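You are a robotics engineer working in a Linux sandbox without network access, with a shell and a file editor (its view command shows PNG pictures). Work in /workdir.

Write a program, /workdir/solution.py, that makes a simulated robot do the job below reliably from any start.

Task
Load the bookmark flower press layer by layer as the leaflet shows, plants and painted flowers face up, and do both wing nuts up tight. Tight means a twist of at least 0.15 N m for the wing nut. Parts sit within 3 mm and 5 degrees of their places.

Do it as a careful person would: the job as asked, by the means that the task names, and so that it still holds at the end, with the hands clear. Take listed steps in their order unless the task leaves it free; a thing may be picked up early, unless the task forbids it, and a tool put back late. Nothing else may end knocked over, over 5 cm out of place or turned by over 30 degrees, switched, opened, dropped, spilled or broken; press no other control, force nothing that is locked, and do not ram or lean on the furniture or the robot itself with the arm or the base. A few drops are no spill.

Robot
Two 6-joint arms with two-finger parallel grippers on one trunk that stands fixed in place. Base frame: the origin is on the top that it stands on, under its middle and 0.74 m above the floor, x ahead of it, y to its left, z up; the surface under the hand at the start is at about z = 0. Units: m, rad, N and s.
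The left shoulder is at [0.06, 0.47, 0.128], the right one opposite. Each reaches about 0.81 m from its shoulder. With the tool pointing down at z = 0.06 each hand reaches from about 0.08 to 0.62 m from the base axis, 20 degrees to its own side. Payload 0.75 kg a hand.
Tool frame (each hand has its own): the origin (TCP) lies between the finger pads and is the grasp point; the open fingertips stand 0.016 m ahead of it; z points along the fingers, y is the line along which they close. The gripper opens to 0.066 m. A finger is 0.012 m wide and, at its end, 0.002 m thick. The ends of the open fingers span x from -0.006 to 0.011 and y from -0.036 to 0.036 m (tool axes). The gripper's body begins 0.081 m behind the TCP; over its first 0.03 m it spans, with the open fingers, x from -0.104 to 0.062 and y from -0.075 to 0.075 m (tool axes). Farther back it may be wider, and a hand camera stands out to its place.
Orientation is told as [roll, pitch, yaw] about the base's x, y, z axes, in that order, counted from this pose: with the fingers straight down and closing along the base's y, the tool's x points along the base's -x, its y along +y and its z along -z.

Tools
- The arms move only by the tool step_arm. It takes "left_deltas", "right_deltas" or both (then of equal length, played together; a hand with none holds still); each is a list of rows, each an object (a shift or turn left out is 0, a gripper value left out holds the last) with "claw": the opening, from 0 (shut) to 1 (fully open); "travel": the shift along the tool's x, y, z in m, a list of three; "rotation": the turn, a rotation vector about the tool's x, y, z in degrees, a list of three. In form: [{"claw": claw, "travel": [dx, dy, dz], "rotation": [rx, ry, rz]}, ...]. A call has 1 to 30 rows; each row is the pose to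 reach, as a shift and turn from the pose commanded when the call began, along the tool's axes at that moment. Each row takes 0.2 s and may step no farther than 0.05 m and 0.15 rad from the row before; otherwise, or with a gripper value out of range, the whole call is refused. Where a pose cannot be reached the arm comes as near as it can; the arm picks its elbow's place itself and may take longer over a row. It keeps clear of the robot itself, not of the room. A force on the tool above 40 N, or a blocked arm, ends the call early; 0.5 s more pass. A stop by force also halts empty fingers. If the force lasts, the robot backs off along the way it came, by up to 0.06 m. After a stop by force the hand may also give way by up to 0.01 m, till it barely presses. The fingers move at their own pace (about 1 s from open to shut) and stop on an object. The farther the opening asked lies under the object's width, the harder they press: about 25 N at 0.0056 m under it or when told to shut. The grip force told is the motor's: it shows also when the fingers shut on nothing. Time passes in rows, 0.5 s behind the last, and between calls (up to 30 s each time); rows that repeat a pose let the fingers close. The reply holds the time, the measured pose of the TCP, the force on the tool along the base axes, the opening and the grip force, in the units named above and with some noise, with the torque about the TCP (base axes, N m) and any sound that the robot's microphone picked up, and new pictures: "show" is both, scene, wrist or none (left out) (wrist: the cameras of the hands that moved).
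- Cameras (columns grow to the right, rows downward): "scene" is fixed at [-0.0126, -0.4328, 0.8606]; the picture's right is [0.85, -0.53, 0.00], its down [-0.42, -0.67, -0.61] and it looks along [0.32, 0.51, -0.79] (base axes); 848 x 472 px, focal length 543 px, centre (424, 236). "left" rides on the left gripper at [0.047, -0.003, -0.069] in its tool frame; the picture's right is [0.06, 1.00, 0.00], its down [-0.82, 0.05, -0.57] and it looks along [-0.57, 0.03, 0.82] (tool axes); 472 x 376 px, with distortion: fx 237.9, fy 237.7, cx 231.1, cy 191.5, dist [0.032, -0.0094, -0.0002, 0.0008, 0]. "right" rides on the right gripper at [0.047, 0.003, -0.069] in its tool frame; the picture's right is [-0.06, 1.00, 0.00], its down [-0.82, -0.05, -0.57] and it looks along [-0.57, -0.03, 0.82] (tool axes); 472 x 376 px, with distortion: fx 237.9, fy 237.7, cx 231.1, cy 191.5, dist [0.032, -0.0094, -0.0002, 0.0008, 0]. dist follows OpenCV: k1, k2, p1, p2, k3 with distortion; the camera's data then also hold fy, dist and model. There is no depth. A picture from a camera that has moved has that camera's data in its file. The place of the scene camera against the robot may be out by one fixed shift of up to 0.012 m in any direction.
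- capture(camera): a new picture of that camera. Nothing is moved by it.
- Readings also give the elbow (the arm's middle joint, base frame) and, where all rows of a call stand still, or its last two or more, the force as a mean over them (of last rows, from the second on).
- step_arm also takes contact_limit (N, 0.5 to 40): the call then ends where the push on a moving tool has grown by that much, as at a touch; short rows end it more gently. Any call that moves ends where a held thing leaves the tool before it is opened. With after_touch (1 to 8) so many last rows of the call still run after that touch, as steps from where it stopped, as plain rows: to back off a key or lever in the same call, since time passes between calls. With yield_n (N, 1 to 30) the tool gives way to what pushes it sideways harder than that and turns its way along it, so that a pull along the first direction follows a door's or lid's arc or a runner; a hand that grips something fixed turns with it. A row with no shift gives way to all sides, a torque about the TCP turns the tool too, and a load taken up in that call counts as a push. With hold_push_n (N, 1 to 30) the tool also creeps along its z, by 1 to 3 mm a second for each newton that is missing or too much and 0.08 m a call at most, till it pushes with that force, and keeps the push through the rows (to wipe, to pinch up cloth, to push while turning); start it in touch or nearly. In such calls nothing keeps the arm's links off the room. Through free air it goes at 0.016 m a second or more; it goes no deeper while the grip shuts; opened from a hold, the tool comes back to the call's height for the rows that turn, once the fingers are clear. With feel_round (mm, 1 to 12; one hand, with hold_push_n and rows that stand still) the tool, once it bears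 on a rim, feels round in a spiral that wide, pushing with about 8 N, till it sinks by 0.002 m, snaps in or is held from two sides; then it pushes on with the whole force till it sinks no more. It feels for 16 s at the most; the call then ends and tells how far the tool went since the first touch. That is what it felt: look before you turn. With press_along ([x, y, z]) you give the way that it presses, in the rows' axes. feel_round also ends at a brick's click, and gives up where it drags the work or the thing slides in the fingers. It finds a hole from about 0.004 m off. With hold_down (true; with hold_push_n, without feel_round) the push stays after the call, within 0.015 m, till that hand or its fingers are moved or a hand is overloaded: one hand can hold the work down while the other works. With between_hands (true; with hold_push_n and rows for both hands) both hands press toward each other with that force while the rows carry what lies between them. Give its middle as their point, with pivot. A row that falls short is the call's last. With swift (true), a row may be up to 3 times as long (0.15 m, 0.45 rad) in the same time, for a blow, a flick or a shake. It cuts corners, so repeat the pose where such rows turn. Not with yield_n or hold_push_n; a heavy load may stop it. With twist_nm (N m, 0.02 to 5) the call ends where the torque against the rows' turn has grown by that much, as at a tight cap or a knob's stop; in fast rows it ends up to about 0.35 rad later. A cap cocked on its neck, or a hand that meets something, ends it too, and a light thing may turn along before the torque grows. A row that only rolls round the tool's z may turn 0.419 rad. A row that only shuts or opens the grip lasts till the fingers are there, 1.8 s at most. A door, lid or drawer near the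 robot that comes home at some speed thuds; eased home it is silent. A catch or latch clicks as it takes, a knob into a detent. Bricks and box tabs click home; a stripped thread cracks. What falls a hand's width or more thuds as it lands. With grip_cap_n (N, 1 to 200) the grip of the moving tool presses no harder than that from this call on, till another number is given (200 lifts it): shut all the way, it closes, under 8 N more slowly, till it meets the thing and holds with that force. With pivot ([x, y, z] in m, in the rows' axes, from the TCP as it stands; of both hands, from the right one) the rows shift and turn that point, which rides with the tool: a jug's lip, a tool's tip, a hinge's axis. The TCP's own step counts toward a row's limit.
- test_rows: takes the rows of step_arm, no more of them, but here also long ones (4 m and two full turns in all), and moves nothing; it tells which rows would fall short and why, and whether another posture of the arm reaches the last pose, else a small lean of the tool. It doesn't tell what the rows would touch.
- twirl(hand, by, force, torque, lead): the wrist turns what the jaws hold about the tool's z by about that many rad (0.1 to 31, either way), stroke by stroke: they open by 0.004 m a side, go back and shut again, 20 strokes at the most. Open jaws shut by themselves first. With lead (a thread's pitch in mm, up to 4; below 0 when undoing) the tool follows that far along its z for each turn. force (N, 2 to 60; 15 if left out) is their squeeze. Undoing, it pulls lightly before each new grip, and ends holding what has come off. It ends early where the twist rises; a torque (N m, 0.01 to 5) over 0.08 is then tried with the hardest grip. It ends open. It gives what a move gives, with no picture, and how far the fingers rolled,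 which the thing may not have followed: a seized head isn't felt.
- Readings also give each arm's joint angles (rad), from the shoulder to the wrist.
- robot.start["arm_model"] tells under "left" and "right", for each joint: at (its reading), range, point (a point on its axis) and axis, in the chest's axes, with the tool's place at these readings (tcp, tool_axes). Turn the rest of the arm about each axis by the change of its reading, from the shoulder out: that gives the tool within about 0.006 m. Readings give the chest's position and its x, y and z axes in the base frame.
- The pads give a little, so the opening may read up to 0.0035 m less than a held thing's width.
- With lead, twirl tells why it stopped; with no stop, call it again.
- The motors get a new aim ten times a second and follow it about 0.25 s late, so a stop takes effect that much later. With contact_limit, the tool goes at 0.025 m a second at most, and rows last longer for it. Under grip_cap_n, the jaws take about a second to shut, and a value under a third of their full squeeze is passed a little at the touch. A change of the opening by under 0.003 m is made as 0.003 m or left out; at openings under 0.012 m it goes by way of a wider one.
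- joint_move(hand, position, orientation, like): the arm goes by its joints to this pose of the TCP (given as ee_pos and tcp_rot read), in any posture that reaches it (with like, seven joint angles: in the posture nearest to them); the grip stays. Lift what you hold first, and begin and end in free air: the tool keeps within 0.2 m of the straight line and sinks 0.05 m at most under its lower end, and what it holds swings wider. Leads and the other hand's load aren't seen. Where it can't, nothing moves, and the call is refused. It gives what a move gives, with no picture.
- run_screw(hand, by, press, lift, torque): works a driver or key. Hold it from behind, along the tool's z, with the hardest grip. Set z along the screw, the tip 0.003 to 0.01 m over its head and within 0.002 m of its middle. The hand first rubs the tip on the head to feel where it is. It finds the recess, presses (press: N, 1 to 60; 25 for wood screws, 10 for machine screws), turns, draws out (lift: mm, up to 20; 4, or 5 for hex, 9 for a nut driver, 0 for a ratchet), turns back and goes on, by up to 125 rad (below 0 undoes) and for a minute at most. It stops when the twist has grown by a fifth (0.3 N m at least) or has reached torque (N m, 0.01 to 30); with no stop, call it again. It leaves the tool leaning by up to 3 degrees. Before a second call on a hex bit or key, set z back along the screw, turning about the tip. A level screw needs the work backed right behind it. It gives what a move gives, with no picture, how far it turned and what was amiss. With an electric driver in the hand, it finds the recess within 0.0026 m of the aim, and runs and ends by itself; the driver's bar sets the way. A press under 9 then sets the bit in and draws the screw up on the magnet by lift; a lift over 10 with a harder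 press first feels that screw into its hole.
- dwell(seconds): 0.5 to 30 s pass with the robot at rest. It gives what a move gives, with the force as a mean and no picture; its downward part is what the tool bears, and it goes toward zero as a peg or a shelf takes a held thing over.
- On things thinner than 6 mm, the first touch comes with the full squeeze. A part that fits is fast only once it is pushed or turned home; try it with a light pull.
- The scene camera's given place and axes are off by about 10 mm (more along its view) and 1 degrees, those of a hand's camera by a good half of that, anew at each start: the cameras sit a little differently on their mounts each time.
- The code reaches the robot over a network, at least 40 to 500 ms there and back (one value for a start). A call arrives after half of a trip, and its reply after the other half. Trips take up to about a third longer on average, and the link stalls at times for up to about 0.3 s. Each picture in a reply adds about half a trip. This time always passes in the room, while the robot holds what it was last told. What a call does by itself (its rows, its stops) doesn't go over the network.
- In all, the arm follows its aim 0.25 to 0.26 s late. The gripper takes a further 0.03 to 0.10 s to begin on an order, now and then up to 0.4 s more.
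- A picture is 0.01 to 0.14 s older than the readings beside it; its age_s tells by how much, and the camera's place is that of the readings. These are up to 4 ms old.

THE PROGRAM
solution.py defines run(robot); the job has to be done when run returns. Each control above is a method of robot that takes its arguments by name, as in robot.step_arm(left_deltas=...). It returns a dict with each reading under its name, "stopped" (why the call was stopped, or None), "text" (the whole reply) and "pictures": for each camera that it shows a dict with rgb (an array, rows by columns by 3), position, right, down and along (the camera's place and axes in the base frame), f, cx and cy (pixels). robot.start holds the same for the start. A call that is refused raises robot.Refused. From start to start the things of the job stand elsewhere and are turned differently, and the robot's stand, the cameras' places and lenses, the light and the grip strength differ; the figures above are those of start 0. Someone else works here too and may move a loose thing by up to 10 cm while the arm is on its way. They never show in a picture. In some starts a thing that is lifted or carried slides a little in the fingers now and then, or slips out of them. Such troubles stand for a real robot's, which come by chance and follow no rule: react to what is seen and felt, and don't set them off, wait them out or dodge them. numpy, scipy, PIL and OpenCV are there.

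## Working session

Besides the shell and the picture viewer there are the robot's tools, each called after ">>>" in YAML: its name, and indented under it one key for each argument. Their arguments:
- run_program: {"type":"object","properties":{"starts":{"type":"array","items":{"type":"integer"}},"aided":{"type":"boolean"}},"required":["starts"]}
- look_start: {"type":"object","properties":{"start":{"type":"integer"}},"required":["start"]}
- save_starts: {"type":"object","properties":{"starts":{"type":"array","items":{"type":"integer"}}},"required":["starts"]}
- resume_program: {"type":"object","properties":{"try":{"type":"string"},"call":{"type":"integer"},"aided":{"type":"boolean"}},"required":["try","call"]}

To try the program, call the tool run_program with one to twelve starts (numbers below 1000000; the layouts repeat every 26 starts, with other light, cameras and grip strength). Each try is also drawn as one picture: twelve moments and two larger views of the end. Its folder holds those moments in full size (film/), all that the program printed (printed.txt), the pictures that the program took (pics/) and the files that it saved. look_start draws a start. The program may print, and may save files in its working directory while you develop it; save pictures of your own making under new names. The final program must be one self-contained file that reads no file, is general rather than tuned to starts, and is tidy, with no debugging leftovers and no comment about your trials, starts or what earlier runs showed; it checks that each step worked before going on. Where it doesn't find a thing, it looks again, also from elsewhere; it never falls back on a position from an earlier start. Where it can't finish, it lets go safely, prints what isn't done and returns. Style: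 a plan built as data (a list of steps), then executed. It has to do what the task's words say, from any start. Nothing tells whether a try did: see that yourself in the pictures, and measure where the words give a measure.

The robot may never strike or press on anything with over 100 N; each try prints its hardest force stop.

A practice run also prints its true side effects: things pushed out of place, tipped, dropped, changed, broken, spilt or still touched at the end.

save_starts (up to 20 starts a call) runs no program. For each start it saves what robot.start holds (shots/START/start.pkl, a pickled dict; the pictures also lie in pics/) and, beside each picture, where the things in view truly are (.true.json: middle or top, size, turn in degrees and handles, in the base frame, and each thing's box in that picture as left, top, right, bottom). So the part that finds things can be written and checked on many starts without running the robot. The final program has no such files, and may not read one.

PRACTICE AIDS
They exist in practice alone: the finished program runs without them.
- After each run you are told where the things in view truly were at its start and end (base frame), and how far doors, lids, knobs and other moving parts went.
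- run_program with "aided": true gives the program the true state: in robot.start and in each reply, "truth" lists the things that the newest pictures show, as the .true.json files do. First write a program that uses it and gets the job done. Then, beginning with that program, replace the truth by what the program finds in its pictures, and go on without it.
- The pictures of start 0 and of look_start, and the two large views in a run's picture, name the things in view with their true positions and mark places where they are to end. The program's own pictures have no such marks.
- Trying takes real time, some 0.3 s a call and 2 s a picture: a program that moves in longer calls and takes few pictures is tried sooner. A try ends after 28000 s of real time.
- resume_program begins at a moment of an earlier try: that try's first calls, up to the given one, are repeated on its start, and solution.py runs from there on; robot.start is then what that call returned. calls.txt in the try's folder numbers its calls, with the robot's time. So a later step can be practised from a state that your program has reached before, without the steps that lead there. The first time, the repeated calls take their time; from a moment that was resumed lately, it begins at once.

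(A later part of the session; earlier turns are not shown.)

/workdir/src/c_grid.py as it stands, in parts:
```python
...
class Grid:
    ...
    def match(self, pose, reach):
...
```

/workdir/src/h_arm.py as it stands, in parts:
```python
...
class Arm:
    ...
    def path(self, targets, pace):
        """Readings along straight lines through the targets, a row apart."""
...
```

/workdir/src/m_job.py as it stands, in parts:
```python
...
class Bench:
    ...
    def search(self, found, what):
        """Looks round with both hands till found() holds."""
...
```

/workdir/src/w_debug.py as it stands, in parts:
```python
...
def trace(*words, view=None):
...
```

```bash
cd /workdir; sed -n '560,660p' runs/019_start9/trace.txt | grep -v " look \| settle " | cut -c1-220; echo ------; awk '/STEP \(.fasten/{f=1} f' runs/019_start19/trace.txt | grep -v " look \| settle \|TRUTH" | cut -c1-200 | tail -150
```

```text
c500 t939 noted [('wing nut', [-109.0, 79.0, 8.0])]
c502 t947 noted [('wing nut', [-109.0, 78.0, 8.0])]
c503 t951 noted [('wing nut', [-107.0, 74.0, 2.0])]
c503 t951 nut [-109.2   78.3    7.4] axis [-0. -0.  1.] wings [0. 1. 0.] 0.73
c504 t956 take nut left lean 0.0 moved [ 0.2  0.3 -0.  -4.9 -6.6  1.5] grip [ 0. -0.  9.] 0.0
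c513 t968 gripped 0.0322 off [-0.1 -1.5  0.2 -1.7 -4.1  1.4]
c514 t969 held [-0.6 -1.5 -1.2  8.9  6.4 -0.9] 0.96
c515 t974 held [-0.2 -0.1  0.7 -0.  -4.8 -0.9] 0.97
c515 t974 press [-22.3  -0.6] 1.00 [-22.8  -0.1] 85.73 1.00 [0.8 0.4 9.4]
c516 t976 held [-0.2 -0.   0.4 -1.   2.  -0.5] 1.00
c519 t0 held [ 0.2 -0.  -0.4  1.9 -3.4  0.6] 0.99
c521 t0 held [ -1.    0.    0.1   1.  -51.4   0.5] 0.99
c521 t0 dipped [ 0.1  1.2 -1.7] [  3.8 -65.4] [ 0.6 -1.9  3.7]
c522 t986 held [ 1.5  0.1 -1.6 -3.1 68.3 -5.3] 0.99
c522 t986 started [ 0.2  0.2 -2.8] [  3.9 -10.7] [ 2.9 -2.5  4.6]
c525 t0 on bolt [-16.5  82.7  65. ] -115 off 0 1.00 1.00
c526 t993 press [-21.8  -0.7] 0.96 [-21.9  -0.7] 85.59 1.00 [ 0.9  1.1 10.2]
c535 t1004 gripped 0.0577 off [0.8 0.7 0.4 7.1 3.1 3.8]
c537 t0 on bolt [-16.3  82.8  65. ] -115 off 0 0.98 0.98
c538 t1009 on bolt [-16.1  82.8  65.3] -115 off 0 0.53 0.43
c542 t1020 NOTE step_arm stopped in row 20 (left hand): the torque grew by the amount asked; the commanded pose is now the measured one ['stopped in row 20 (left hand): the torque grew by the amount asked; the commanded 
c542 t1020 spin the left arm stopped: stopped in row 20 (left hand): the torque grew by the amount asked; the commanded pose is now the measured one
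c542 t1020 stroke roll 0.269 lag [0. 0. 0. 0. 0. 0.] twist 0.00 gap 17.4 [ 2.4 -3.1  1.8]
c543 t1021 wrench roll 0.284 lag [  2.7   0.   -0.8  -1.9   3.3 -14.9] twist 0.06 gap 17.4 [ 3.  -4.6  1.4]
c544 t1022 wrench roll 0.287 lag [  3.2   0.4  -1.4  -1.6   2.6 -42.5] twist 0.34 gap 17.8 [ 3.6 -3.3  1.8]
c545 t1023 wrench roll 0.301 lag [  5.2  -0.2  -0.8  -1.9   3.3 -58.4] twist 0.46 gap 17.8 [ 5.9 -8.4  3.6]
c546 t1024 wrench roll 0.302 lag [  5.3   0.   -1.5  -2.    3.8 -59.3] twist 0.47 gap 17.8 [-0.3 -0.8 -1. ]
c548 t1027    TRUTH wing nut [0.35, -0.096, 0.068] 97.0 1 
c548 t1027    TRUTH wing nut [0.357, 0.07, 0.074] 139.0 1 
c548 t1027    TRUTH press base [0.354, -0.013, 0.038] -93.0 1 
c549 t0 on bolt [-17.6  84.2  65. ] -41 off -10 0.77 0.91
c556 t0 press [-20.1   0.2] 0.99 [-20.2   0.2] 87.07 0.53 [ 1.   1.1 10.6]
c556 t0    TRUTH wing nut [0.35, -0.096, 0.069] 97.0 0 
c556 t0    TRUTH wing nut [0.358, 0.07, 0.073] 139.0 0 
c556 t0    TRUTH press base [0.354, -0.013, 0.038] -93.0 0 
c556 t0 STATE 11 saved at call 556
c556 t0 === STEP ('fasten', 'wing nut', -1)
c559 t1044 on bolt [-25.1 -81.5  60.3] -83 off 0 0.93 0.93
c561 t1052 press [-20.2  -0.4] 0.77 [-20.8   0.4] 87.47 0.97 [0.8 0.8 9.4]
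c565 t1057 gripped 0.0577 off [ 0.9  0.4 -1.4  5.3  4.8 10.6]
c567 t0 on bolt [-25.  -81.1  59.8] -83 off -0 0.83 0.83
c568 t1062 on bolt [-25.2 -81.3  59.3] -83 off 0 0.81 0.81
c572 t1070 NOTE step_arm stopped in row 16 (right hand): the torque grew by the amount asked; the commanded pose is now the measured one ['stopped in row 16 (right hand): the torque grew by the amount asked; the commande
c572 t1070 spin the right arm stopped: stopped in row 16 (right hand): the torque grew by the amount asked; the commanded pose is now the measured one
c572 t1070 stroke roll 0.106 lag [0. 0. 0. 0. 0. 0.] twist 0.05 gap 18.9 [-3.9 -5.6 -3.4]
c573 t1071 wrench roll 0.108 lag [-0.4  1.  -1.7  0.3  2.6 27.5] twist 0.25 gap 18.9 [5.  6.8 3.8]
c574 t1072 wrench roll 0.117 lag [-0.8  1.  -1.8  0.7  2.4 47.9] twist 0.53 gap 18.9 [4.7 6.1 5.9]
c575 t1073 wrench roll 0.119 lag [-0.8  0.5 -0.9  0.7  2.  47.9] twist 0.46 gap 18.9 [5.1 5.3 5.8]
c577 t1076    TRUTH wing nut [0.35, -0.096, 0.068] 97.0 0 
c577 t1076    TRUTH wing nut [0.358, 0.07, 0.073] 139.0 0 
c577 t1076    TRUTH press base [0.354, -0.013, 0.038] -93.0 0 
c578 t0 on bolt [-25.3 -81.1  59.5] -83 off 5 0.92 0.92
c585 t0 press [-20.2  -0.5] 0.95 [-20.2  -0.5] 87.10 0.00 [ 1.2  1.2 12. ]
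c585 t0    TRUTH wing nut [0.35, -0.096, 0.069] 97.0 0 
c585 t0    TRUTH wing nut [0.358, 0.07, 0.073] 139.0 0 
c585 t0    TRUTH press base [0.354, -0.013, 0.038] -93.0 0 
c585 t0 STATE 12 saved at call 585
------
c453 t920 stroke roll 2.310 lag [0. 0. 0. 0. 0. 0.] twist 0.08 gap 19.7 [10.4 16.4  6. ]
c454 t922 wrench roll 2.314 lag [-0.3  0.6  0.2  1.2  0.6 26.7] twist 0.26 gap 19.7 [-2.1 -2.5 -0.9]
c455 t923 wrench roll 2.316 lag [-0.6 -0.2  2.   1.9 -1.2 54.4] twist 0.52 gap 19.7 [0.9 1.3 1.6]
c456 t924 wrench roll 2.318 lag [-0.2  1.1 -0.7  1.1  0.9 54.8] twist 0.51 gap 19.7 [12.4 16.8  8. ]
c457 t926 NOTE step_arm stopped in row 2 (right hand): the held thing left the tool; the commanded pose is now the measured one ['stopped in row 2 (right hand): the held thing left the tool; the comma
c457 t926 TROUBLE the right arm stopped: stopped in row 2 (right hand): the held thing left the tool; the commanded pose is now the measured one
c466 t947 press [-13.2  -1.3] 0.89 [-12.9  -0. ] 89.48 1.00 [0.8 0.6 9.5]
c469 t957 on bolt [-14.4 -82.   64.2] 149 off -26 0.24 0.52
c471 t965 press [-13.2  -2.2] 0.90 [-12.6  -0.8] 89.57 0.88 [0.7 0.5 8.9]
c478 t974 gripped 0.0576 off [ 0.1 -0.5 -0.6 -1.2  8.   0.4]
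c480 t0 on bolt [-14.3 -81.7  63.2] 149 off -0 0.77 0.76
c481 t979 on bolt [-14.7 -83.2  59.8] 150 off 1 0.93 0.92
c487 t991 NOTE step_arm stopped in row 17 (right hand): the torque grew by the amount asked; the commanded pose is now the measured one ['stopped in row 17 (right hand): the torque grew by the amount 
c487 t991 spin the right arm stopped: stopped in row 17 (right hand): the torque grew by the amount asked; the commanded pose is now the measured one
c487 t991 stroke roll -0.790 lag [0. 0. 0. 0. 0. 0.] twist 0.11 gap 19.2 [ 9.4 14.5  3.9]
c488 t992 wrench roll -0.782 lag [-0.6 -1.1  2.4  0.6 -2.2 22.5] twist 0.30 gap 19.2 [ -7.7 -13.1  -4.6]
c489 t994 wrench roll -0.772 lag [-0.6  0.6 -0.5 -0.9 -1.4 42.4] twist 0.52 gap 19.2 [ -6.8 -12.1  -3.1]
c490 t995 wrench roll -0.770 lag [-0.9  1.2 -1.  -0.9 -1.6 42.1] twist 0.46 gap 19.2 [-3.3 -5.5 -1.5]
c491 t997 NOTE step_arm stopped in row 1 (right hand): the held thing left the tool; the commanded pose is now the measured one ['stopped in row 1 (right hand): the held thing left the tool; the comma
c491 t997 TROUBLE the right arm stopped: stopped in row 1 (right hand): the held thing left the tool; the commanded pose is now the measured one
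c500 t1018 press [-12.7  -1.3] 0.90 [-12.2   0. ] 88.69 1.00 [0.8 0.6 9.5]
c503 t1029 on bolt [-14.9 -82.2  63.3] 148 off 0 0.54 0.54
c505 t1036 press [-12.8  -2.2] 0.81 [-12.2  -0.8] 88.72 1.00 [0.8 0.4 9.3]
c510 t1044 gripped 0.0576 off [ 0.1  0.4 -0.5 11.9 -3.8 -5.7]
c512 t0 on bolt [-14.9 -82.   62.1] 149 off 0 0.80 0.80
c513 t1049 on bolt [-15.2 -83.   59.9] 149 off 0 0.91 0.91
c521 t1063 NOTE step_arm stopped in row 17 (right hand): the torque grew by the amount asked; the commanded pose is now the measured one ['stopped in row 17 (right hand): the torque grew by the amount
c521 t1063 spin the right arm stopped: stopped in row 17 (right hand): the torque grew by the amount asked; the commanded pose is now the measured one
c521 t1063 stroke roll -0.776 lag [0. 0. 0. 0. 0. 0.] twist 0.08 gap 19.2 [ 7.4 10.9  4.6]
c522 t1064 wrench roll -0.764 lag [-0.1 -0.8  1.5 -0.3 -1.1 18. ] twist 0.24 gap 19.2 [-3.7 -6.1 -1.4]
c523 t1066 wrench roll -0.756 lag [ 0.4  1.  -1.8 -1.8  1.6 39.3] twist 0.36 gap 19.2 [-4.  -7.8 -1.9]
c524 t1067 wrench roll -0.732 lag [ 0.4  0.6 -0.8 -2.4  0.3 45.3] twist 0.42 gap 19.9 [-5.8 -9.8 -1.8]
c525 t1069 wrench roll -0.707 lag [-0.3 -1.7  4.2 -3.2 -6.  50.7] twist 0.48 gap 20.6 [6.6 9.  6. ]
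c526 t1070 wrench roll -0.707 lag [-0.4 -2.3  5.2 -3.2 -6.5 52.6] twist 0.48 gap 20.6 [5.3 7.7 4.9]
c529 t0 on bolt [-15.3 -82.1  59.8] -40 off 3 0.27 0.15
c529 t0 TROUBLE the wing nut does not stand on its bolt
c538 t1095 press [-12.6  -0.9] 0.88 [-11.9   0.5] 87.96 1.00 [0.8 0.6 9.6]
c541 t1105 on bolt [-16.2 -82.6  60.5] 148 off 1 0.87 0.87
c543 t1113 press [-12.6  -1.8] 0.85 [-11.9  -0.3] 87.93 0.94 [0.8 0.4 9.4]
c551 t1123 gripped 0.0576 off [-0.3  0.4  0.2 11.   4.5 -5.9]
c553 t0 on bolt [-16.1 -82.5  60.1] 148 off -0 0.97 0.97
c554 t1128 on bolt [-16.1 -82.7  59.7] 148 off 0 0.94 0.94
c560 t1140 NOTE step_arm stopped in row 16 (right hand): the torque grew by the amount asked; the commanded pose is now the measured one ['stopped in row 16 (right hand): the torque grew by the amount
c560 t1140 spin the right arm stopped: stopped in row 16 (right hand): the torque grew by the amount asked; the commanded pose is now the measured one
c560 t1140 stroke roll -0.781 lag [0. 0. 0. 0. 0. 0.] twist 0.08 gap 19.2 [ 7.3 11.6  3. ]
c561 t1141 wrench roll -0.780 lag [-0.1  0.2 -0.1 -0.  -0.1 28.9] twist 0.27 gap 19.2 [5.3 8.  3. ]
c562 t1142 wrench roll -0.775 lag [-0.8 -0.5  1.2  0.5 -1.6 54.3] twist 0.39 gap 19.2 [ -6.  -12.1  -3.6]
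c563 t1144 wrench roll -0.760 lag [-4.3  1.6 -2.7  2.1 -2.4 68.8] twist 0.68 gap 19.2 [5.3 7.6 4.9]
c564 t1145 wrench roll -0.760 lag [-4.4  1.  -1.7  2.1 -2.9 70.7] twist 0.68 gap 19.2 [5.  6.5 4.7]
c567 t0 on bolt [-18.4 -82.6  59.7] -33 off 6 0.38 0.79
c574 t0 press [-13.1  -0.5] 0.95 [-12.5  -0.1] 87.00 1.00 [0.8 0.8 9.7]
c574 t0 STATE 10 saved at call 574
c574 t0 === STEP ('fasten', 'wing nut', 1)
c576 t1165 noted []
c578 t1174 noted []
c579 t1178 noted []
c581 t1182 noted []
c582 t1186 noted [('wing nut', [-300.0, -20.0, 9.0])]
c583 t1192 noted [('wing nut', [-307.0, -17.0, 8.0])]
c584 t1195 noted [('wing nut', [-306.0, -17.0, 6.0])]
c584 t1195 nut [-306.8  -17.3    6.8] axis [1.  0.2 0. ] wings [-0.2  1.   0. ] 0.76
c585 t1203 take nut left lean -38.0 moved [ 0.1  0.1  0.2  0.1 -2.1 -9.1] grip [ 2.1 -0.  11.1] 0.21469161916465224
c600 t1223 gripped 0.0324 off [  2.3   0.6   0.1   8.  -18.   -2. ]
c601 t1225 held [ 0.2  0.1  1.3 -4.7  9.1  2.7] 1.00
c601 t1225 set down (-0.135, -0.1) [ 0.  46.  52.9  0. ] 0.5044534587698439
c602 t1232 held [ 0.5  0.  -1.7 -1.3 12.4  0.6] 0.94
c612 t1247 noted [('wing nut', [-132.0, -102.0, 8.0])]
c613 t1252 noted [('wing nut', [-133.0, -102.0, 18.0])]
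c613 t1252 TROUBLE step_arm was refused: row 1 steps farther than a row can; nothing moved
c619 t1264 press [-13.2  -0.7] 0.96 [-12.5  -0.1] 86.96 1.00 [0.8 0.3 9.3]
c620 t1266 noted [('wing nut', [-132.0, -99.0, 9.0])]
c621 t1272 noted [('wing nut', [-132.0, -98.0, 12.0])]
c622 t1275 noted [('wing nut', [-132.0, -102.0, 8.0])]
c622 t1275 nut [-132.1 -102.2    7.9] axis [-0.  0.  1.] wings [-0.  1. -0.] 0.83
c623 t1279 take nut left lean 0.0 moved [ 0.  -0.  -0.1 -1.2  5.3  2.9] grip [0. 0. 9.] 0.0
c632 t1291 gripped 0.0322 off [ 0.5 -1.2  0.2  5.2 12.5 -2.6]
c633 t1293 held [-0.3 -1.1  0.7 -5.9  0.4  0.1] 0.97
c634 t1298 held [ 0.3  0.  -0.3 -1.7  2.9  1.4] 0.96
c634 t1298 press [-13.5  -0.3] 1.00 [-13.    0.3] 86.71 1.00 [0.8 0.4 9.4]
c635 t1300 held [-0.2  0.   0.3 -1.7 -1.6 -2.2] 0.94
c643 t0 held [ 0.1 -0.  -0.1 -2.7  5.8 -0.1] 0.93
c646 t0 held [-0.2 -0.   0.2  2.5 -0.1 -4.2] 0.75
c646 t0 dipped [-7.  -7.3 -2.4] [63.8 12.4] [-7.   5.5  0.5]
c647 t1318 held [ 0.1 -0.1 -0.2  4.2 -2.1 -2.6] 0.84
c647 t1318 started [-6.5 -8.  -3.2] [75.6 29.4] [ 2.4 -1.8  2.2]
c650 t0 on bolt [-13.2  74.7  64.4] -90 off 11 0.17 0.42
c650 t0 TROUBLE the wing nut does not stand on its bolt
c656 t1334 press [-13.2  -0.6] 0.98 [-12.6  -0.2] 86.98 0.53 [0.8 0.4 9.7]
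c658 t1340 on bolt [-15.   75.8  61.5] -152 off 11 0.22 0.21
c658 t1340 TROUBLE the wing nut does not stand on its bolt
c663 t1349 press [-13.2  -0.7] 0.98 [-12.6  -0.1] 87.00 0.58 [0.8 0.3 9.4]
c664 t1352 noted []
c666 t1360 noted []
c667 t1365 noted []
c669 t1369 noted []
c670 t1373 noted []
c671 t1378 noted []
c673 t1384 noted []
c674 t1388 noted []
c676 t1396 noted []
c677 t1399 noted []
c678 t1403 noted []
c680 t1411 noted []
c681 t1416 noted [('wing nut', [-59.0, -512.0, 15.0])]
c682 t1420 noted []
c683 t1424 noted []
c685 t1433 noted []
c686 t1438 noted []
c688 t1442 noted []
c690 t1448 noted []
c691 t1452 noted []
c693 t1458 noted []
c694 t1462 noted []
c696 t1470 noted []
c697 t1473 noted []
c698 t1477 noted []
c700 t1485 noted []
c701 t1490 noted [('wing nut', [-70.0, -499.0, 18.0])]
c702 t1494 noted []
c703 t1498 noted []
c705 t1507 noted []
c706 t1511 noted []
c708 t1515 noted []
c710 t1522 noted []
c711 t1526 noted []
c713 t1532 noted []
c714 t1536 noted []
c716 t1544 noted []
c717 t1547 noted []
c718 t1551 noted []
c720 t1559 noted []
c721 t1564 noted []
c723 t1568 noted []
c723 t1568 TROUBLE no wing nut is to be seen
c728 t1577 press [-13.2  -0.7] 0.96 [-12.6  -0.1] 87.02 0.58 [0.8 0.4 9.5]
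c729 t1579 noted []
c731 t1587 noted []
c732 t1592 noted []
c734 t1596 noted []
c735 t1600 noted []
c736 t1604 noted []
c738 t1610 noted []
c739 t1614 noted []
c741 t1622 noted []
c742 t1625 noted []
c743 t1629 noted []
c745 t1638 noted []
c746 t1642 noted []
c748 t1647 noted []
c748 t1647 TROUBLE no wing nut is to be seen
```

```bash
cd /workdir; ls -la --time-style=full-iso runs/019_start9/views | awk '{print $7, $9}' | sed -n '4~8p' | head -40; ls exp; cat runs/019_start9/printed.txt | head -40
```

```text
17:36:39.439614976 001.pkl
17:37:41.075338384 009.pkl
17:38:47.075660995 017.pkl
17:39:51.992721200 025.pkl
17:40:46.917226033 033.pkl
17:41:52.478672691 041.pkl
17:42:59.597426400 049.pkl
17:44:15.511561451 057.pkl
17:45:14.864681751 065.pkl
17:46:02.973079261 073.pkl
17:47:07.495165725 081.pkl
17:48:03.189312426 089.pkl
17:49:12.204172217 097.pkl
17:51:53.112836420 105.pkl
18:03:58.610694499 113.pkl
18:09:21.231304974 121.pkl
18:20:27.898306543 129.pkl
18:30:07.169151429 137.pkl
18:31:33.084810595 145.pkl
18:32:43.758814031 153.pkl
18:38:38.527593555 161.pkl
e10.py
e11.py
e12.py
e13.py
e2.py
e3.py
e4.py
e5.py
e6.py
e7.py
e8.py
e9.py
blotter: the right arm stopped: stopped in row 6 (right hand): the held thing left the tool; the commanded pose is now the measured one
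wing nut: the wing nut does not stand on its bolt
wing nut: the right arm stopped: stopped in row 1 (right hand): the held thing left the tool; the commanded pose is now the measured one
the right wing nut is tight with 0.53 N m
the left wing nut is tight with 0.46 N m
the right wing nut is tight with 0.46 N m
```

```bash
cd /workdir; grep -E "^c6(0[0-9]|1[0-9]|3[0-9]|4[0-9]) " runs/019_start19/joints.txt | cut -c1-230; grep -E "^c6(0[0-9]|1[0-9]|3[0-9]|4[0-9]) " runs/019_start19/trace.txt | grep -v TRUTH | cut -c1-200
```

```text
c600 l n3 daim    0.0    0.0    0.0    0.0    0.0    0.0 | dq    4.4    0.8   -2.9   -2.3    1.9    7.4 | lag   22.8   52.6   22.0   25.4   18.4   -4.1 | sag    3.1   39.0    6.5   16.1    7.9   -6.1 | gap 32.4 F [ 5.6 -4.7  8.5]
c601 l n6 daim  -16.7  -78.9  -36.8  -33.9   44.8   53.2 | dq   12.3  -51.3  -10.0  -39.1   44.4   48.9 | lag   -6.2   25.0   -4.8   30.6   18.8    0.2 | sag    3.1   39.0    6.5   16.1    7.9   -6.1 | gap 32.4 F [ 0.8 -0.5 -7.6]
c602 l n21 daim  312.9  258.5 -414.8 -1586.6   60.3  858.4 | dq  316.7  238.4 -417.8 -1602.4   88.6  870.6 | lag  -10.0   45.1   -1.8   46.4   -9.4  -12.0 | sag    3.1   38.2    4.0   20.1   11.1   -5.2 | gap 32.4 F [-0.3 -2.1  4.
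c603 l n7 daim   -3.5   47.8   19.6  -16.9  -47.3   53.7 | dq   -6.3   50.9   17.4  -25.0  -47.6   56.9 | lag   -7.2   41.9    0.4   54.4   -9.1  -15.2 | sag    3.1   36.1    4.0   24.1   11.1   -9.2 | gap 32.4 F [-0.5 -2.2  3.7]
c604 l n2 daim   12.3    0.0    0.0    0.0    4.9   26.9 | dq    2.5    3.3   -1.4   -0.6    7.2   30.2 | lag    2.6   38.7    1.8   55.0  -11.4  -18.5 | sag    0.2   33.7    0.5   24.1    7.1  -13.2 | gap 32.4 F [1.  5.2 3.2]
c605 l n2 daim    1.6    0.0    0.0  -42.2   -4.1   -6.6 | dq    5.3    3.6    3.0  -35.3   -2.3    0.3 | lag   -1.1   35.1   -1.2   48.1  -13.2  -25.4 | sag   -0.0   33.7    0.5   24.1    7.1  -16.0 | gap 32.4 F [0.4 8.6 2.5]
c606 l n2 daim  -15.7    0.0  -33.2   51.9    0.0  -43.1 | dq   -6.2    0.4  -25.0   43.4   -2.0  -39.8 | lag  -10.6   34.7   -9.4   56.6  -11.2  -28.8 | sag   -1.2   33.7    0.5   27.1    7.1  -16.0 | gap 32.4 F [-1.1 11.9  2.3]
c607 l n2 daim   -0.4    0.0    0.0   -7.8    0.0   16.9 | dq   -2.7   -0.3   -1.8    1.6   -3.5    6.6 | lag   -8.3   35.0   -7.6   47.2   -7.7  -18.4 | sag   -3.1   33.7   -1.0   30.1    7.1  -18.6 | gap 32.4 F [-2.2 10.1  2. ]
c608 l n2 daim   -2.4    0.0    0.0   10.4    0.0  -14.7 | dq   -1.4    0.9   -0.2    1.1    0.7   -4.9 | lag   -9.2   34.1   -7.4   56.5   -8.4  -28.3 | sag   -3.8   33.7   -1.0   30.1    7.1  -19.8 | gap 32.4 F [-0.3  5.4  0.7]
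c609 l n2 daim   -2.0    0.0    0.0    2.2    0.0    0.4 | dq   -2.6   -0.6   -0.1    1.3   -2.6   -1.5 | lag   -8.7   34.6   -7.3   57.4   -5.8  -26.3 | sag   -4.5   33.7   -1.0   30.1    7.1  -21.1 | gap 32.4 F [-1.2  0.8  2.1]
c610 l n3 daim    0.0    0.0    0.0    0.0    0.0    0.0 | dq   -2.5    0.5   -0.3    2.3    1.2   -7.2 | lag   -6.1   34.1   -7.0   55.2   -7.0  -19.1 | sag   -4.9   33.7   -1.0   30.1    7.1  -21.1 | gap 38.4 F [-1.3  8.4  1.4]
c611 l n3 daim    0.0    0.0    0.0    0.0    0.0    0.0 | dq   -0.3   -0.3    0.4    2.4    0.5   -2.6 | lag   -5.8   34.4   -7.3   52.8   -7.6  -16.5 | sag   -4.9   33.7   -1.0   30.1    7.1  -21.1 | gap 45.6 F [-0.1 -3.  -0.3]
c612 l n7 daim    4.4  -79.0  -27.5    8.8   76.5  -88.8 | dq    4.2  -61.4  -16.4    8.4   72.5  -78.2 | lag   -5.6   16.8  -18.5   53.2   -3.5  -27.1 | sag   -4.9   33.7   -1.0   30.1    7.1  -21.1 | gap 45.6 F [ 0.8 -1.1 -6.9]
c613 l n18 daim -424.7  207.8 -502.6 1154.5  347.6 -793.7 | dq -419.8  180.6 -546.1 1176.7  353.9 -818.1 | lag  -10.4   44.0   25.1   30.9   -9.8   -2.7 | sag   -6.3   31.7   -5.0   34.1    3.1  -21.9 | gap 45.6 F [ 1.7 -2.4  4.2]
c614 l n1 daim    0.0  -12.2    0.0    0.0    0.0    0.0 | dq   -0.3    1.2    7.6    5.7   -8.3   -2.3 | lag  -10.2   30.7   17.5   25.2   -1.5   -0.4 | sag   -6.8   31.9   -5.0   34.1    3.1  -17.9 | gap 45.6 F [  6.5 -13.9   1.
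c615 l n3 daim    0.0    0.0    0.0    0.0    0.0    0.0 | dq    0.3   -1.1    1.1   -1.0    1.7    0.2 | lag  -10.4   31.8   16.4   26.2   -3.2   -0.6 | sag   -6.8   31.9   -5.0   34.1    3.1  -17.9 | gap 66.0 F [-6.1 13.4 -1.6]
c616 r n1 daim    0.0   -1.1    0.0    0.0    0.0    0.0 | dq   -2.6  -10.0    5.1   -0.7   -3.2   -0.4 | lag    8.8    8.3   -5.7  -11.8    1.2    9.8 | sag    3.4    8.3   -6.1   -6.2    4.9    2.9 | gap 66.0 F [-1.3 -1.8 -1.5]
c617 r n3 daim    0.0    0.0    0.0    0.0    0.0    0.0 | dq    0.0   -0.0   -0.3    0.0    0.3   -0.0 | lag    8.8    8.4   -5.4  -11.8    0.9    9.8 | sag    3.4    8.3   -6.1   -6.2    4.9    2.9 | gap 66.0 F [-1.4 -1.3 -1.4]
c618 l n5 daim    0.7  -22.1 -163.8   13.3  150.7   26.2 | dq   -0.0  -10.3 -140.6   12.9  136.1   18.4 | lag   -9.7   20.0   -6.8   26.7   11.4    7.2 | sag   -6.8   31.9   -5.0   34.1    3.1  -17.9 | gap 66.0 F [ 0.9 -2.5 -6.2]
c619 l n16 daim -201.5 -335.2  497.1 -378.2 -163.3 -1767.9 | dq -202.4 -342.0  480.7 -354.3 -158.0 -1763.2 | lag   -8.9   26.7    9.6    2.8    6.2    2.4 | sag   -6.8   31.9   -3.7   30.3    5.2  -13.9 | gap 66.0 F [ 11.7 -14.1  
c630 l n2 daim    0.0    0.0  -11.4   -4.5    7.8    0.0 | dq   -1.3   -0.6   -9.2   -3.8    8.2    5.0 | lag   -9.4   37.7    4.5   31.7    3.8   -3.6 | sag   -9.5   33.5    4.6   32.5    3.7   -4.1 | gap 43.7 F [-5.6 11.7 -1.8]
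c631 l n2 daim    0.0    0.0   12.5    7.7   -8.0  -12.2 | dq   -0.2   -0.2    3.5    4.5   -6.7  -10.5 | lag   -9.2   37.9   13.4   34.8    2.5   -5.3 | sag   -9.5   33.5    6.1   32.8    2.9   -4.1 | gap 43.7 F [ 2.3 -7.   2.9]
c632 l n3 daim    0.0    0.0    0.0    0.0    0.0    0.0 | dq   -0.3    1.4   -0.3    1.5    0.7   -0.8 | lag   -8.9   36.6   13.8   33.3    1.9   -4.6 | sag   -9.5   33.5    6.8   32.8    3.7   -3.3 | gap 32.2 F [-0.3 -0.8  2.7]
c633 l n6 daim    0.0  -42.0  -49.6    0.0   69.3    6.3 | dq    0.6  -18.3  -40.7    0.1   68.7    1.7 | lag   -9.6   12.9    4.8   33.2    2.5    0.1 | sag   -9.5   33.5    6.8   32.8    3.7   -3.3 | gap 32.2 F [ 0.6 -2.7 -7.3]
c634 l n20 daim -430.3 -385.9  397.5  -16.4  -23.5 1412.2 | dq -436.7 -398.9  387.6   16.8  -23.4 1395.7 | lag   -3.1   25.9   14.8   -0.0    2.3   16.6 | sag   -9.5   30.1    8.0   32.8    2.0   -3.3 | gap 32.2 F [ 8.5 -8.2 -0.5]
c635 l n7 daim    8.3   52.6   61.7    0.4  -84.0    3.7 | dq    6.3   25.3   62.6    7.4  -84.6    7.8 | lag   -1.1   53.2   13.9   -7.1    2.9   12.5 | sag   -5.7   33.2    8.7   32.8    3.3    0.7 | gap 32.2 F [ 1.1 -1.6  4.7]
c636 l n2 daim    0.0   10.4  -11.9    2.4    0.0    1.2 | dq    0.6   12.4   -1.6   -1.4    1.1    1.1 | lag   -1.7   51.1    3.6   -3.3    1.8   12.6 | sag   -5.1   36.4    8.8   32.8    4.3    3.8 | gap 32.2 F [-6.   5.9  1.6]
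c637 l n2 daim    0.0    0.7    0.0  -13.2    0.0    4.2 | dq    0.6    4.0   -1.9  -13.9   -5.4    3.0 | lag   -2.3   47.9    5.5   -2.6    7.2   13.8 | sag   -5.1   37.2    8.8   32.8    4.3    3.8 | gap 32.2 F [-2.5  2.6  1.4]
c638 l n2 daim    0.0  -26.3   13.3   -4.3    0.0   -0.3 | dq    0.8   -0.8    1.2   -8.8    3.8    5.8 | lag   -3.2   22.4   17.7    1.9    3.3    7.7 | sag   -5.1   36.8    8.8   29.8    4.3    5.6 | gap 32.2 F [ 8.  -6.8 -3.2]
c639 l n2 daim  -12.5    0.0    0.0    0.0    0.0  -19.7 | dq   -3.9   -7.5    6.9    1.0   -3.1  -11.4 | lag  -11.7   29.9   10.8    0.9    6.4   -0.7 | sag   -5.1   36.8    8.8   26.8    4.3    5.0 | gap 32.2 F [ 9.6 -9.5 -0.4]
c640 l n2 daim   -1.6   24.5  -10.5    0.0    0.0   -1.5 | dq   -1.4   -0.1   -0.9   -0.2   -2.5   -1.4 | lag  -11.9   54.5    1.2    1.1    8.9   -0.9 | sag   -6.2   36.8    8.8   26.8    4.3    4.5 | gap 32.2 F [-6.6  6.4 -1.2]
c641 l n2 daim   -2.7    1.6    0.0    0.0    0.0    0.0 | dq   -3.9    2.3   -2.1   -1.2    1.6   -3.5 | lag  -10.7   53.7    3.4    2.3    7.3    2.6 | sag   -7.0   36.8    8.8   26.8    4.3    4.5 | gap 32.2 F [-6.3  5.2  1.1]
c642 l n2 daim    8.4   -0.4    0.0    0.0    0.0    9.2 | dq    1.1    0.3   -0.1    0.0   -0.2    1.1 | lag   -3.5   53.1    3.5    2.2    7.5   10.6 | sag   -7.2   38.3    8.8   26.8    4.3    4.5 | gap 32.2 F [-2.2  3.3  1.6]
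c644 l n5 daim   -0.5   13.6    0.3   22.6   -0.2   -2.2 | dq    0.6   14.1    0.7   25.0    0.4    1.4 | lag   -4.6   52.6    3.1   -0.2    6.9    7.1 | sag   -7.0   38.3    8.8   26.8    4.3    4.5 | gap 32.2 F [-6.8  5.3  1.4]
c645 l n5 daim    0.0    3.1    0.7   25.0    0.0    0.0 | dq   -0.3    6.4   -4.3   24.2    4.5   -1.4 | lag   -4.3   49.2    8.0    0.6    2.4    8.5 | sag   -7.0   39.2    8.8   26.8    4.3    4.5 | gap 32.2 F [-7.   5.5  0.5]
c647 l n23 daim    0.0    0.0    0.0    0.0    0.0 -5195.9 | dq   -0.5    2.0   -0.3    1.4   -4.9 -5201.3 | lag   -3.8   47.2    8.3   -0.8    7.3   13.9 | sag   -7.0   38.4    8.8   26.8    4.3    4.5 | gap 32.2 F [ 2.4 -1.8  2.
c648 l n1 daim    0.0   -8.8    0.0    0.0    0.0    0.0 | dq   -0.2    0.3   -0.2   -0.0   -0.2   -0.2 | lag   -3.6   38.1    8.5   -0.8    7.4   14.0 | sag   -7.0   38.4    8.8   26.8    4.3    4.5 | gap 32.2 F [ 3.  -3.3 -0.1]
c649 l n3 daim    0.0    0.0    0.0    0.0    0.0    0.0 | dq    0.9   -0.4    0.2   -1.9   -1.0    1.4 | lag   -4.5   38.5    8.3    1.1    8.5   12.6 | sag   -7.0   38.4    8.8   26.8    4.3    4.5 | gap 43.2 F [-1.8  3.2 -0.4]
c600 t1223 gripped 0.0324 off [  2.3   0.6   0.1   8.  -18.   -2. ]
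c601 t1225 v171 look left n 0 surprise [0. 0. 0. 0. 0. 0.] odd 0 tool [-287.6   -9.4   35.7]
c601 t1225 held [ 0.2  0.1  1.3 -4.7  9.1  2.7] 1.00
c601 t1225 set down (-0.135, -0.1) [ 0.  46.  52.9  0. ] 0.5044534587698439
c602 t1232 v172 look left n 1278 surprise [-0.   0.1 -0.4  2.  -0.2  1.2] odd 1 tool [-142.5  -96.6   62.2]
c602 t1232 held [ 0.5  0.  -1.7 -1.3 12.4  0.6] 0.94
c609 t1242 settle 6 worst 3.74
c612 t1247 v173 look left n 1029 surprise [ 0.206 -0.162  0.14  -0.566 -0.614 -0.291] odd 2 tool [-136.   -97.2   71.7]
c612 t1247 noted [('wing nut', [-132.0, -102.0, 8.0])]
c613 t1252 v174 look left n 1399 surprise [ 0.2 -0.1  0.2 -1.4  0.4  1.4] odd 1 tool [-116.6 -106.1   74. ]
c613 t1252 noted [('wing nut', [-133.0, -102.0, 18.0])]
c613 t1252 TROUBLE step_arm was refused: row 1 steps farther than a row can; nothing moved
c619 t1264 v175 look left n 2548 surprise [-0.3  0.2  0.1  1.  -0.  -1.2] odd 1 tool [-14.7  40.2 145. ]
c619 t1264 press [-13.2  -0.7] 0.96 [-12.5  -0.1] 86.96 1.00 [0.8 0.3 9.3]
c631 t1289 settle 6 worst 1.41
c632 t1291 gripped 0.0322 off [ 0.5 -1.2  0.2  5.2 12.5 -2.6]
c633 t1293 v180 look left n 1159 surprise [ 0.   0.1  0.1 -0.1 -0.9  0.2] odd 1 tool [-132.1 -102.8   50.3]
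c633 t1293 held [-0.3 -1.1  0.7 -5.9  0.4  0.1] 0.97
c634 t1298 v181 look left n 1788 surprise [-0.  -0.3  0.3 -0.  -1.3  0.1] odd 1 tool [ -8.4  80.1 129. ]
c634 t1298 held [ 0.3  0.  -0.3 -1.7  2.9  1.4] 0.96
c634 t1298 press [-13.5  -0.3] 1.00 [-13.    0.3] 86.71 1.00 [0.8 0.4 9.4]
c635 t1300 v182 look left n 1715 surprise [-0.2 -0.3 -0.1  0.3  0.2 -1.2] odd 2 tool [-12.2  77.8 100. ]
c635 t1300 held [-0.2  0.   0.3 -1.7 -1.6 -2.2] 0.94
c642 t1308 settle 7 worst 0.69
c643 t0 v183 look left n 1777 surprise [ 0.1  0.2 -0.1 -1.5  0.4  0.8] odd 3 tool [-7.1 82.8 94.8]
c643 t0 held [ 0.1 -0.  -0.1 -2.7  5.8 -0.1] 0.93
c646 t0 v184 look left n 1683 surprise [ 0.065 -0.194  0.009  0.085 -0.234 -0.682] odd 1 tool [-13.9  76.3  87.2]
c646 t0 held [-0.2 -0.   0.2  2.5 -0.1 -4.2] 0.75
c646 t0 dipped [-7.  -7.3 -2.4] [63.8 12.4] [-7.   5.5  0.5]
c647 t1318 v185 look left n 886 surprise [ 0.   0.1 -0.1  1.2  0.6  0.5] odd 0 tool [-13.4  75.7  86.3]
c647 t1318 held [ 0.1 -0.1 -0.2  4.2 -2.1 -2.6] 0.84
c647 t1318 started [-6.5 -8.  -3.2] [75.6 29.4] [ 2.4 -1.8  2.2]
```

```bash
cd /workdir; for r in 019_start9 019_start19 019_start0; do echo == $r; grep NOTE runs/$r/trace.txt | cut -c1-90; awk '{split($0,a,"|"); split(a[1],b," "); n=substr(b[1],2)+0; if (n-last[b[2]]>22) {print b[1], b[2], a[4]; last[b[2]]=n}}' runs/$r/joints.txt; done; grep -m1 NOTE runs/019_start9/trace.txt
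```

```text
== 019_start9
c64 t118 NOTE step_arm stopped in row 6 (right hand): the held thing left the tool; the co
c427 t795 NOTE step_arm stopped in row 1 (right hand): the held thing left the tool; the c
c455 t856 NOTE step_arm stopped in row 26 (right hand): the torque grew by the amount aske
c542 t1020 NOTE step_arm stopped in row 20 (left hand): the torque grew by the amount aske
c572 t1070 NOTE step_arm stopped in row 16 (right hand): the torque grew by the amount ask
c24 l  sag   -1.6  -19.6   -4.3    1.9   -3.0   -2.3 
c33 r  sag    1.6  -13.0   -6.5    0.8    0.3    3.1 
c56 r  sag    0.1  -18.0   -6.7    2.4   -1.7    1.3 
c65 l  sag    2.4  -15.8   -4.5    0.7   -1.4    0.7 
c88 l  sag    5.2  -25.3   -2.4    0.0   -3.1    6.8 
c102 r  sag   -0.9  -10.4   -2.0    1.5   -3.7   -2.6 
c125 r  sag    1.4  -13.4    0.6    1.9    0.6   -0.9 
c130 l  sag    6.2  -20.9   -2.8    0.1   -0.5    6.2 
c154 l  sag    3.6  -20.3   -6.2    0.4   -3.9    4.1 
c159 r  sag    1.9   -9.6   -3.1    1.5    2.5   -2.3 
c182 r  sag    1.3  -14.7    2.6    5.3   -3.3   -1.1 
c205 r  sag    2.4  -11.2   -4.1    3.6   -0.1   -1.5 
c228 r  sag    3.0  -10.0    1.9    4.2   -3.7   -1.4 
c251 l  sag    6.3  -19.2   -5.1    0.4   -3.8    8.0 
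c274 l  sag    1.2  -20.8  -11.0   -1.3   -0.4    4.3 
c275 r  sag    4.6  -10.7   -0.7    3.6   -2.5   -0.8 
c299 r  sag    1.4  -12.2    0.5    6.0   -4.9   -4.4 
c303 l  sag    3.9  -17.3  -11.0   -0.1   -0.3    4.3 
c322 r  sag    1.9  -13.2    1.4    6.0   -4.9   -4.4 
c345 r  sag    1.8  -12.0   -1.6    6.0   -4.9   -3.7 
c355 l  sag    3.9  -20.8   -4.4    3.1   -5.5    2.3 
c377 r  sag    2.5  -11.2   -0.3    3.6    0.6   -2.0 
c400 r  sag    1.5  -12.7   -0.8    3.1    0.1   -1.7 
c423 r  sag    1.8  -12.2   -0.9    3.1    0.4   -1.2 
c428 l  sag    4.2  -19.5   -1.1   11.2   -7.8   -0.8 
c451 r  sag    0.5   -7.9    2.9    0.4   -0.5   -2.2 
c465 l  sag    7.8  -13.5    2.5    2.5   -9.5   12.0 
c475 r  sag    0.1   -2.9   -4.2    0.4    1.7   -3.4 
c498 r  sag    1.4   -7.5    3.6   -0.0   -3.6    0.9 
c502 l  sag    7.3   -1.5   -6.9   -0.8   -1.5   13.1 
c526 r  sag    2.1   -7.5    3.1   -2.9   -1.3    0.7 
c538 l  sag    1.3    1.2   -0.0    8.4    2.4    4.4 
c552 r  sag   -0.7   -2.3    1.6    0.5    2.0   -5.9 
c561 l  sag    2.2    3.1   -3.9    8.4    5.6    2.7 
c575 r  sag    2.3    6.9   -4.9    5.1    8.2   -0.2 
c586 l  sag   -1.3    4.4   -3.5   -6.6    4.1    3.0 
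== 019_start19
c255 t470 NOTE step_arm stopped in row 7 (left hand): the held thing left the tool; the co
c453 t920 NOTE step_arm stopped in row 4 (right hand): the torque grew by the amount asked
c457 t926 NOTE step_arm stopped in row 2 (right hand): the held thing left the tool; the c
c487 t991 NOTE step_arm stopped in row 17 (right hand): the torque grew by the amount aske
c491 t997 NOTE step_arm stopped in row 1 (right hand): the held thing left the tool; the c
c521 t1063 NOTE step_arm stopped in row 17 (right hand): the torque grew by the amount ask
c560 t1140 NOTE step_arm stopped in row 16 (right hand): the torque grew by the amount ask
c23 l  sag    1.6  -16.1   -6.5   -1.9    0.9    1.3 
c28 r  sag    0.0  -17.0   -7.0    0.0    0.0    0.0 
c51 r  sag   -0.0  -18.2   -8.4    0.8    0.5   -0.2 
c73 l  sag   -0.1  -15.7   -2.7   -1.2   -5.6    1.4 
c96 r  sag    0.6  -15.2   -9.0    1.5    3.0    0.5 
c120 r  sag   -1.5  -23.2   -5.2    0.2    3.8   -0.8 
c125 l  sag   -1.5  -13.2  -10.6   -0.9   -0.6   -4.6 
c148 l  sag   -0.9  -17.4   -6.2   -0.6   -1.3   -1.4 
c158 r  sag    1.5  -23.5    0.4    0.7   -4.0    1.5 
c181 r  sag    1.6  -19.1   -1.9    0.5   -3.6   -0.9 
c184 l  sag   -1.6  -12.2  -10.0    0.0    1.9   -3.0 
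c207 l  sag   -2.0  -13.5   -7.8   -0.1   -4.1   -1.6 
c230 l  sag    1.1  -17.1   -6.8    0.6    2.3    1.1 
c253 l  sag    1.4  -17.4   -5.2   -2.0    2.7    2.4 
c258 r  sag   -1.0  -19.1   -1.9    1.3   -3.6   -3.9 
c281 r  sag   -3.8  -18.5  -11.3    4.4    1.9   -9.1 
c304 r  sag   -6.1  -18.6  -10.8    2.0   -1.0   -5.4 
c327 r  sag   -4.2  -17.9  -16.4    0.7    4.3   -6.5 
c338 l  sag    6.1   -6.8    0.4   -7.9   -2.3    5.9 
c352 r  sag   -4.8  -15.6  -17.8    0.4    8.3   -6.5 
c375 r  sag   -4.5  -15.6  -15.2    2.0    5.0   -6.6 
c398 r  sag   -4.2  -12.7  -18.4    2.0    7.9   -4.3 
c421 r  sag   -3.3  -12.7  -21.7    2.0    6.0   -3.5 
c444 r  sag   -3.5  -13.8  -21.4    2.0    7.8   -3.3 
c458 l  sag    1.8   -7.2   -1.5  -17.4   -6.3   13.5 
c468 r  sag   -4.1  -10.8  -12.7    2.1    4.2   -4.9 
c491 r  sag   -3.4   -6.2   -4.6    0.5    0.3   -5.0 
c492 l  sag    2.4    2.9   -1.0  -11.5   -5.2   10.7 
c514 r  sag   -5.7   -4.4   -6.0   -2.9    0.3  -17.0 
c530 l  sag    1.2   12.8    1.6  -16.9   -8.5   22.6 
c540 r  sag   -1.1    3.2   -3.5   -6.9    2.2  -21.8 
c563 r  sag   -2.3    0.6   -2.6   -5.6    1.8   -8.8 
c568 l  sag   -0.8   22.4    6.8  -16.4  -13.1   16.9 
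c591 l  sag   -1.2   39.1   -0.5   10.1    1.0    5.0 
c614 l  sag   -6.8   31.9   -5.0   34.1    3.1  -17.9 
c616 r  sag    3.4    8.3   -6.1   -6.2    4.9    2.9 
c637 l  sag   -5.1   37.2    8.8   32.8    4.3    3.8 
c653 r  sag    3.4    8.3   -6.1   -6.2    4.9    2.9 
c660 l  sag   -7.6   39.8    7.0   18.8    4.8    4.2 
c680 r  sag    3.3    5.3   -2.3   -5.4    1.0    0.1 
c685 l  sag    4.8   35.7   -2.8   -5.1   13.0   14.9 
c703 r  sag    3.6    3.5   -6.5  -10.8   -1.1    0.6 
c710 l  sag    9.6   36.7    4.6  -11.7   11.3   21.2 
c726 r  sag    4.9    6.0   -8.2   -7.3    3.3    5.0 
c734 l  sag    2.1   38.1   -3.0   -7.5   11.6   15.7 
c751 r  sag    4.9    9.5   -9.6   -7.1    2.2    4.3 
== 019_start0
c23 l  sag    0.5  -15.8    0.2   -0.0   -4.3    0.5 
c47 l  sag   -0.6  -18.2  -13.6   -0.5    5.4   -1.1 
c56 r  sag   -2.4  -13.0   -8.3    0.7    0.3   -1.5 
c79 r  sag    1.2  -21.2   -6.2    1.4    0.5   -0.7 
c102 r  sag    0.1  -16.4  -11.5    0.1    0.6    1.4 
c126 r  sag   -0.1  -17.1  -17.1    0.3    4.5   -1.8 
c131 l  sag   -0.8  -15.4   -8.4    0.6    0.2   -0.0 
c154 l  sag   -1.1  -19.2   -6.5   -0.8   -3.1   -0.9 
c177 l  sag    1.6  -17.5   -8.8   -0.5   -0.3    2.6 
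c200 l  sag    2.3  -19.2   -6.5   -1.1   -3.9    3.9 
c203 r  sag   -1.9  -15.5  -14.6    0.5    3.8   -1.9 
c226 l  sag   -1.0  -14.2   -6.6    0.1   -4.3    0.4 
c249 l  sag   -0.5  -18.0   -6.8   -2.1   -0.3    2.0 
c271 r  sag   -0.3  -12.5   -8.8   -0.4   -0.5    0.8 
c273 l  sag    1.2  -17.0   -5.2   -1.0   -4.2   -0.1 
c294 r  sag    5.7  -10.3  -10.9   -2.6    3.6    7.0 
c297 l  sag   -0.0  -10.6   -5.5   -0.6   -5.1    1.8 
c317 r  sag    4.7   -9.2   -8.1   -1.1   -1.0    5.8 
c320 l  sag   -1.7  -14.4   -3.1    1.3   -4.0    1.1 
c340 r  sag   -0.0  -13.4  -13.1    1.2    5.5    0.2 
c343 l  sag   -3.5   -9.7   -7.7    1.6   -0.8   -2.1 
c363 r  sag    6.0  -16.9   -5.9    0.8    2.7    8.6 
c366 l  sag   -2.8   -9.3   -6.1    0.6   -3.4   -1.0 
c387 r  sag    5.3   -8.7  -11.3   -0.5    2.3    7.5 
c64 t118 NOTE step_arm stopped in row 6 (right hand): the held thing left the tool; the commanded pose is now the measured one ['stopped in row 6 (right hand): the held thing left the tool; the commanded pose is now the measured one']
```

```bash
cd /workdir; cat > timing.py <<'E'
import sys,re,os,glob
run=glob.glob('/workdir/runs/'+sys.argv[1]+'*')[0]; lo=int(sys.argv[2]); hi=int(sys.argv[3])
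T={int(l.split()[0]):float(l.split()[1]) for l in open(run+'/calls.txt') if l.split()[0].isdigit()}
last=None
for l in open(run+'/trace.txt'):
    m=re.match(r'c(\d+) t\d+ v(\d+) look (\w+)',l)
    if m:
        c,v=int(m[1]),int(m[2]); t=os.path.getmtime(f'{run}/views/{v:03d}.pkl')
        if last and lo<=c<=hi: print(c,'v',v,m[3],'calls',c-last[0],'sim %.1f real %.0f'%(T.get(c,0)-T.get(last[0],0),t-last[1]))
        last=(c,t)
    elif lo<=int(l.split()[0][1:])<=hi and re.search('gripped|stroke|started|dipped|STEP',l): print('     ',l[:100].strip())
E
python timing.py 019_start9 285 350; python timing.py 017 260 330; cat exp/e12.py | head -120
```

```text
      c286 t480 gripped 0.0322 off [-0.8  0.7 -2.3  2.  10.9 -0.6]
287 v 96 right calls 12 sim 14.9 real 16
289 v 97 right calls 2 sim 9.0 real 13
290 v 98 right calls 1 sim 2.0 real 3
294 v 99 right calls 4 sim 3.4 real 5
298 v 100 right calls 4 sim 5.3 real 37
      c298 t0 dipped [ 0.8  1.5 -1.6] [ 17.3 -32.2] [1.2 1.6 9.2]
299 v 101 right calls 1 sim 5.4 real 36
      c299 t507 started [ 1.5  2.3 -2.3] [31.3 -1.4] [-6.5 -8.8  1.9]
302 v 102 right calls 3 sim 2.6 real 12
303 v 103 left calls 1 sim 5.0 real 5
      c310 t523 gripped 0.0577 off [ 0.3  0.5 -0.4  9.7  3.4  6.9]
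312 v 104 right calls 9 sim 9.5 real 28
313 v 105 right calls 1 sim 4.1 real 35
      c317 t541 stroke roll 2.589 lag [  7.2 -22.1   1.4   4.8  -5.2   5. ] twist 0.05 gap 17.0 [-1.9 -3.
320 v 106 right calls 7 sim 15.2 real 147
321 v 107 right calls 1 sim 3.5 real 33
      c326 t561 stroke roll 2.590 lag [  3.2 -11.1   1.1   5.    1.7   4.4] twist 0.11 gap 17.0 [6.4 6.1 1
329 v 108 right calls 8 sim 17.4 real 157
330 v 109 right calls 1 sim 3.5 real 32
      c336 t583 stroke roll 2.584 lag [  7.3 -25.7   8.2   4.9  -7.9   6. ] twist 0.02 gap 18.1 [ 8.5  9.3
339 v 110 right calls 9 sim 18.0 real 177
340 v 111 right calls 1 sim 3.5 real 26
      c343 t601 stroke roll 2.582 lag [  5.7 -11.    6.8   3.4  -9.5   7.7] twist 0.06 gap 18.1 [-0.4 -1.1
346 v 112 right calls 6 sim 14.9 real 124
347 v 113 right calls 1 sim 3.5 real 29
260 v 2 right calls 1 sim 5.3 real 7
261 v 3 right calls 1 sim 2.5 real 3
269 v 4 right calls 8 sim 10.2 real 12
273 v 5 right calls 4 sim 6.6 real 29
      c273 t0 dipped [ 0.1  0.2 -1.8] [  9.4 -12.7] [-7.8 -8.8  3.6]
274 v 6 right calls 1 sim 5.8 real 35
      c274 t577 started [ 1.3  0.8 -3. ] [18.  -5.2] [-0.9 -0.2  4.9]
277 v 7 right calls 3 sim 3.7 real 13
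278 v 8 left calls 1 sim 5.2 real 5
      c286 t599 gripped 0.0575 off [ -0.3  -0.5  -0.7 -13.    7.   -5.5]
288 v 9 right calls 10 sim 14.4 real 31
289 v 10 right calls 1 sim 4.4 real 28
      c293 t617 stroke roll 2.591 lag [  0.5 -16.9  -5.    1.5  -0.5   8.8] twist 0.03 gap 18.2 [4.6 6.1 2
296 v 11 right calls 7 sim 15.6 real 121
297 v 12 right calls 1 sim 3.9 real 27
      c300 t633 stroke roll 2.596 lag [  2.8 -16.5  -4.3   0.2  -1.2   3.9] twist 0.02 gap 17.9 [-1.3 -2.
303 v 13 right calls 6 sim 12.2 real 88
304 v 14 right calls 1 sim 3.8 real 26
      c306 t648 stroke roll 2.592 lag [  2.9 -16.6  -4.7  -0.2  -2.1   8.1] twist 0.07 gap 17.9 [2.8 2.1 1
309 v 15 right calls 5 sim 10.8 real 75
310 v 16 right calls 1 sim 3.8 real 26
      c315 t667 stroke roll 2.594 lag [ -2.7 -16.7  -6.1   1.5  -4.9   6. ] twist 0.02 gap 17.0 [-0.1  1.2
318 v 17 right calls 8 sim 15.9 real 111
319 v 18 right calls 1 sim 3.9 real 22
      c323 t685 stroke roll 2.598 lag [ -0.2 -16.8  -2.1   4.5  -4.1   1.8] twist 0.03 gap 17.9 [-2.4 -3.4
326 v 19 right calls 7 sim 13.6 real 100
327 v 20 right calls 1 sim 3.8 real 30
      c329 t701 stroke roll 2.594 lag [  1.5 -16.3  -4.7   1.5  -1.4   6.4] twist 0.07 gap 17.9 [0.9 0.5 1

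def patch(job,cls):
    job.__class__=cls; job.washers={-1,1}; job.nuts={}
    for arm in job.arms:
        pose,_,axes=arm.chain.links(arm.joints); arm.clockwise=np.sign(axes[5]@pose[:3,2]); arm.twist=0

def run(robot):
    job=load_state(robot,'/workdir/runs/011_start3/state_held.pkl'); patch(job,Fastener)
    grasp=job.grasp; arm=grasp.arm; end=-1; rig=job.rig
    grasp.held=frame(None,(0,0,.0087+.0118))@frame(turn([np.pi,0,0])@turn([0,0,np.pi/2]))
    job.see_held(grasp,NUT,arm.look())
    job.fetch_nut=lambda end: grasp
    job.fasten(-1)
    del job.fetch_nut
    save_state(job,'one')
    job.fasten(1)
    save_state(job,'two')
```

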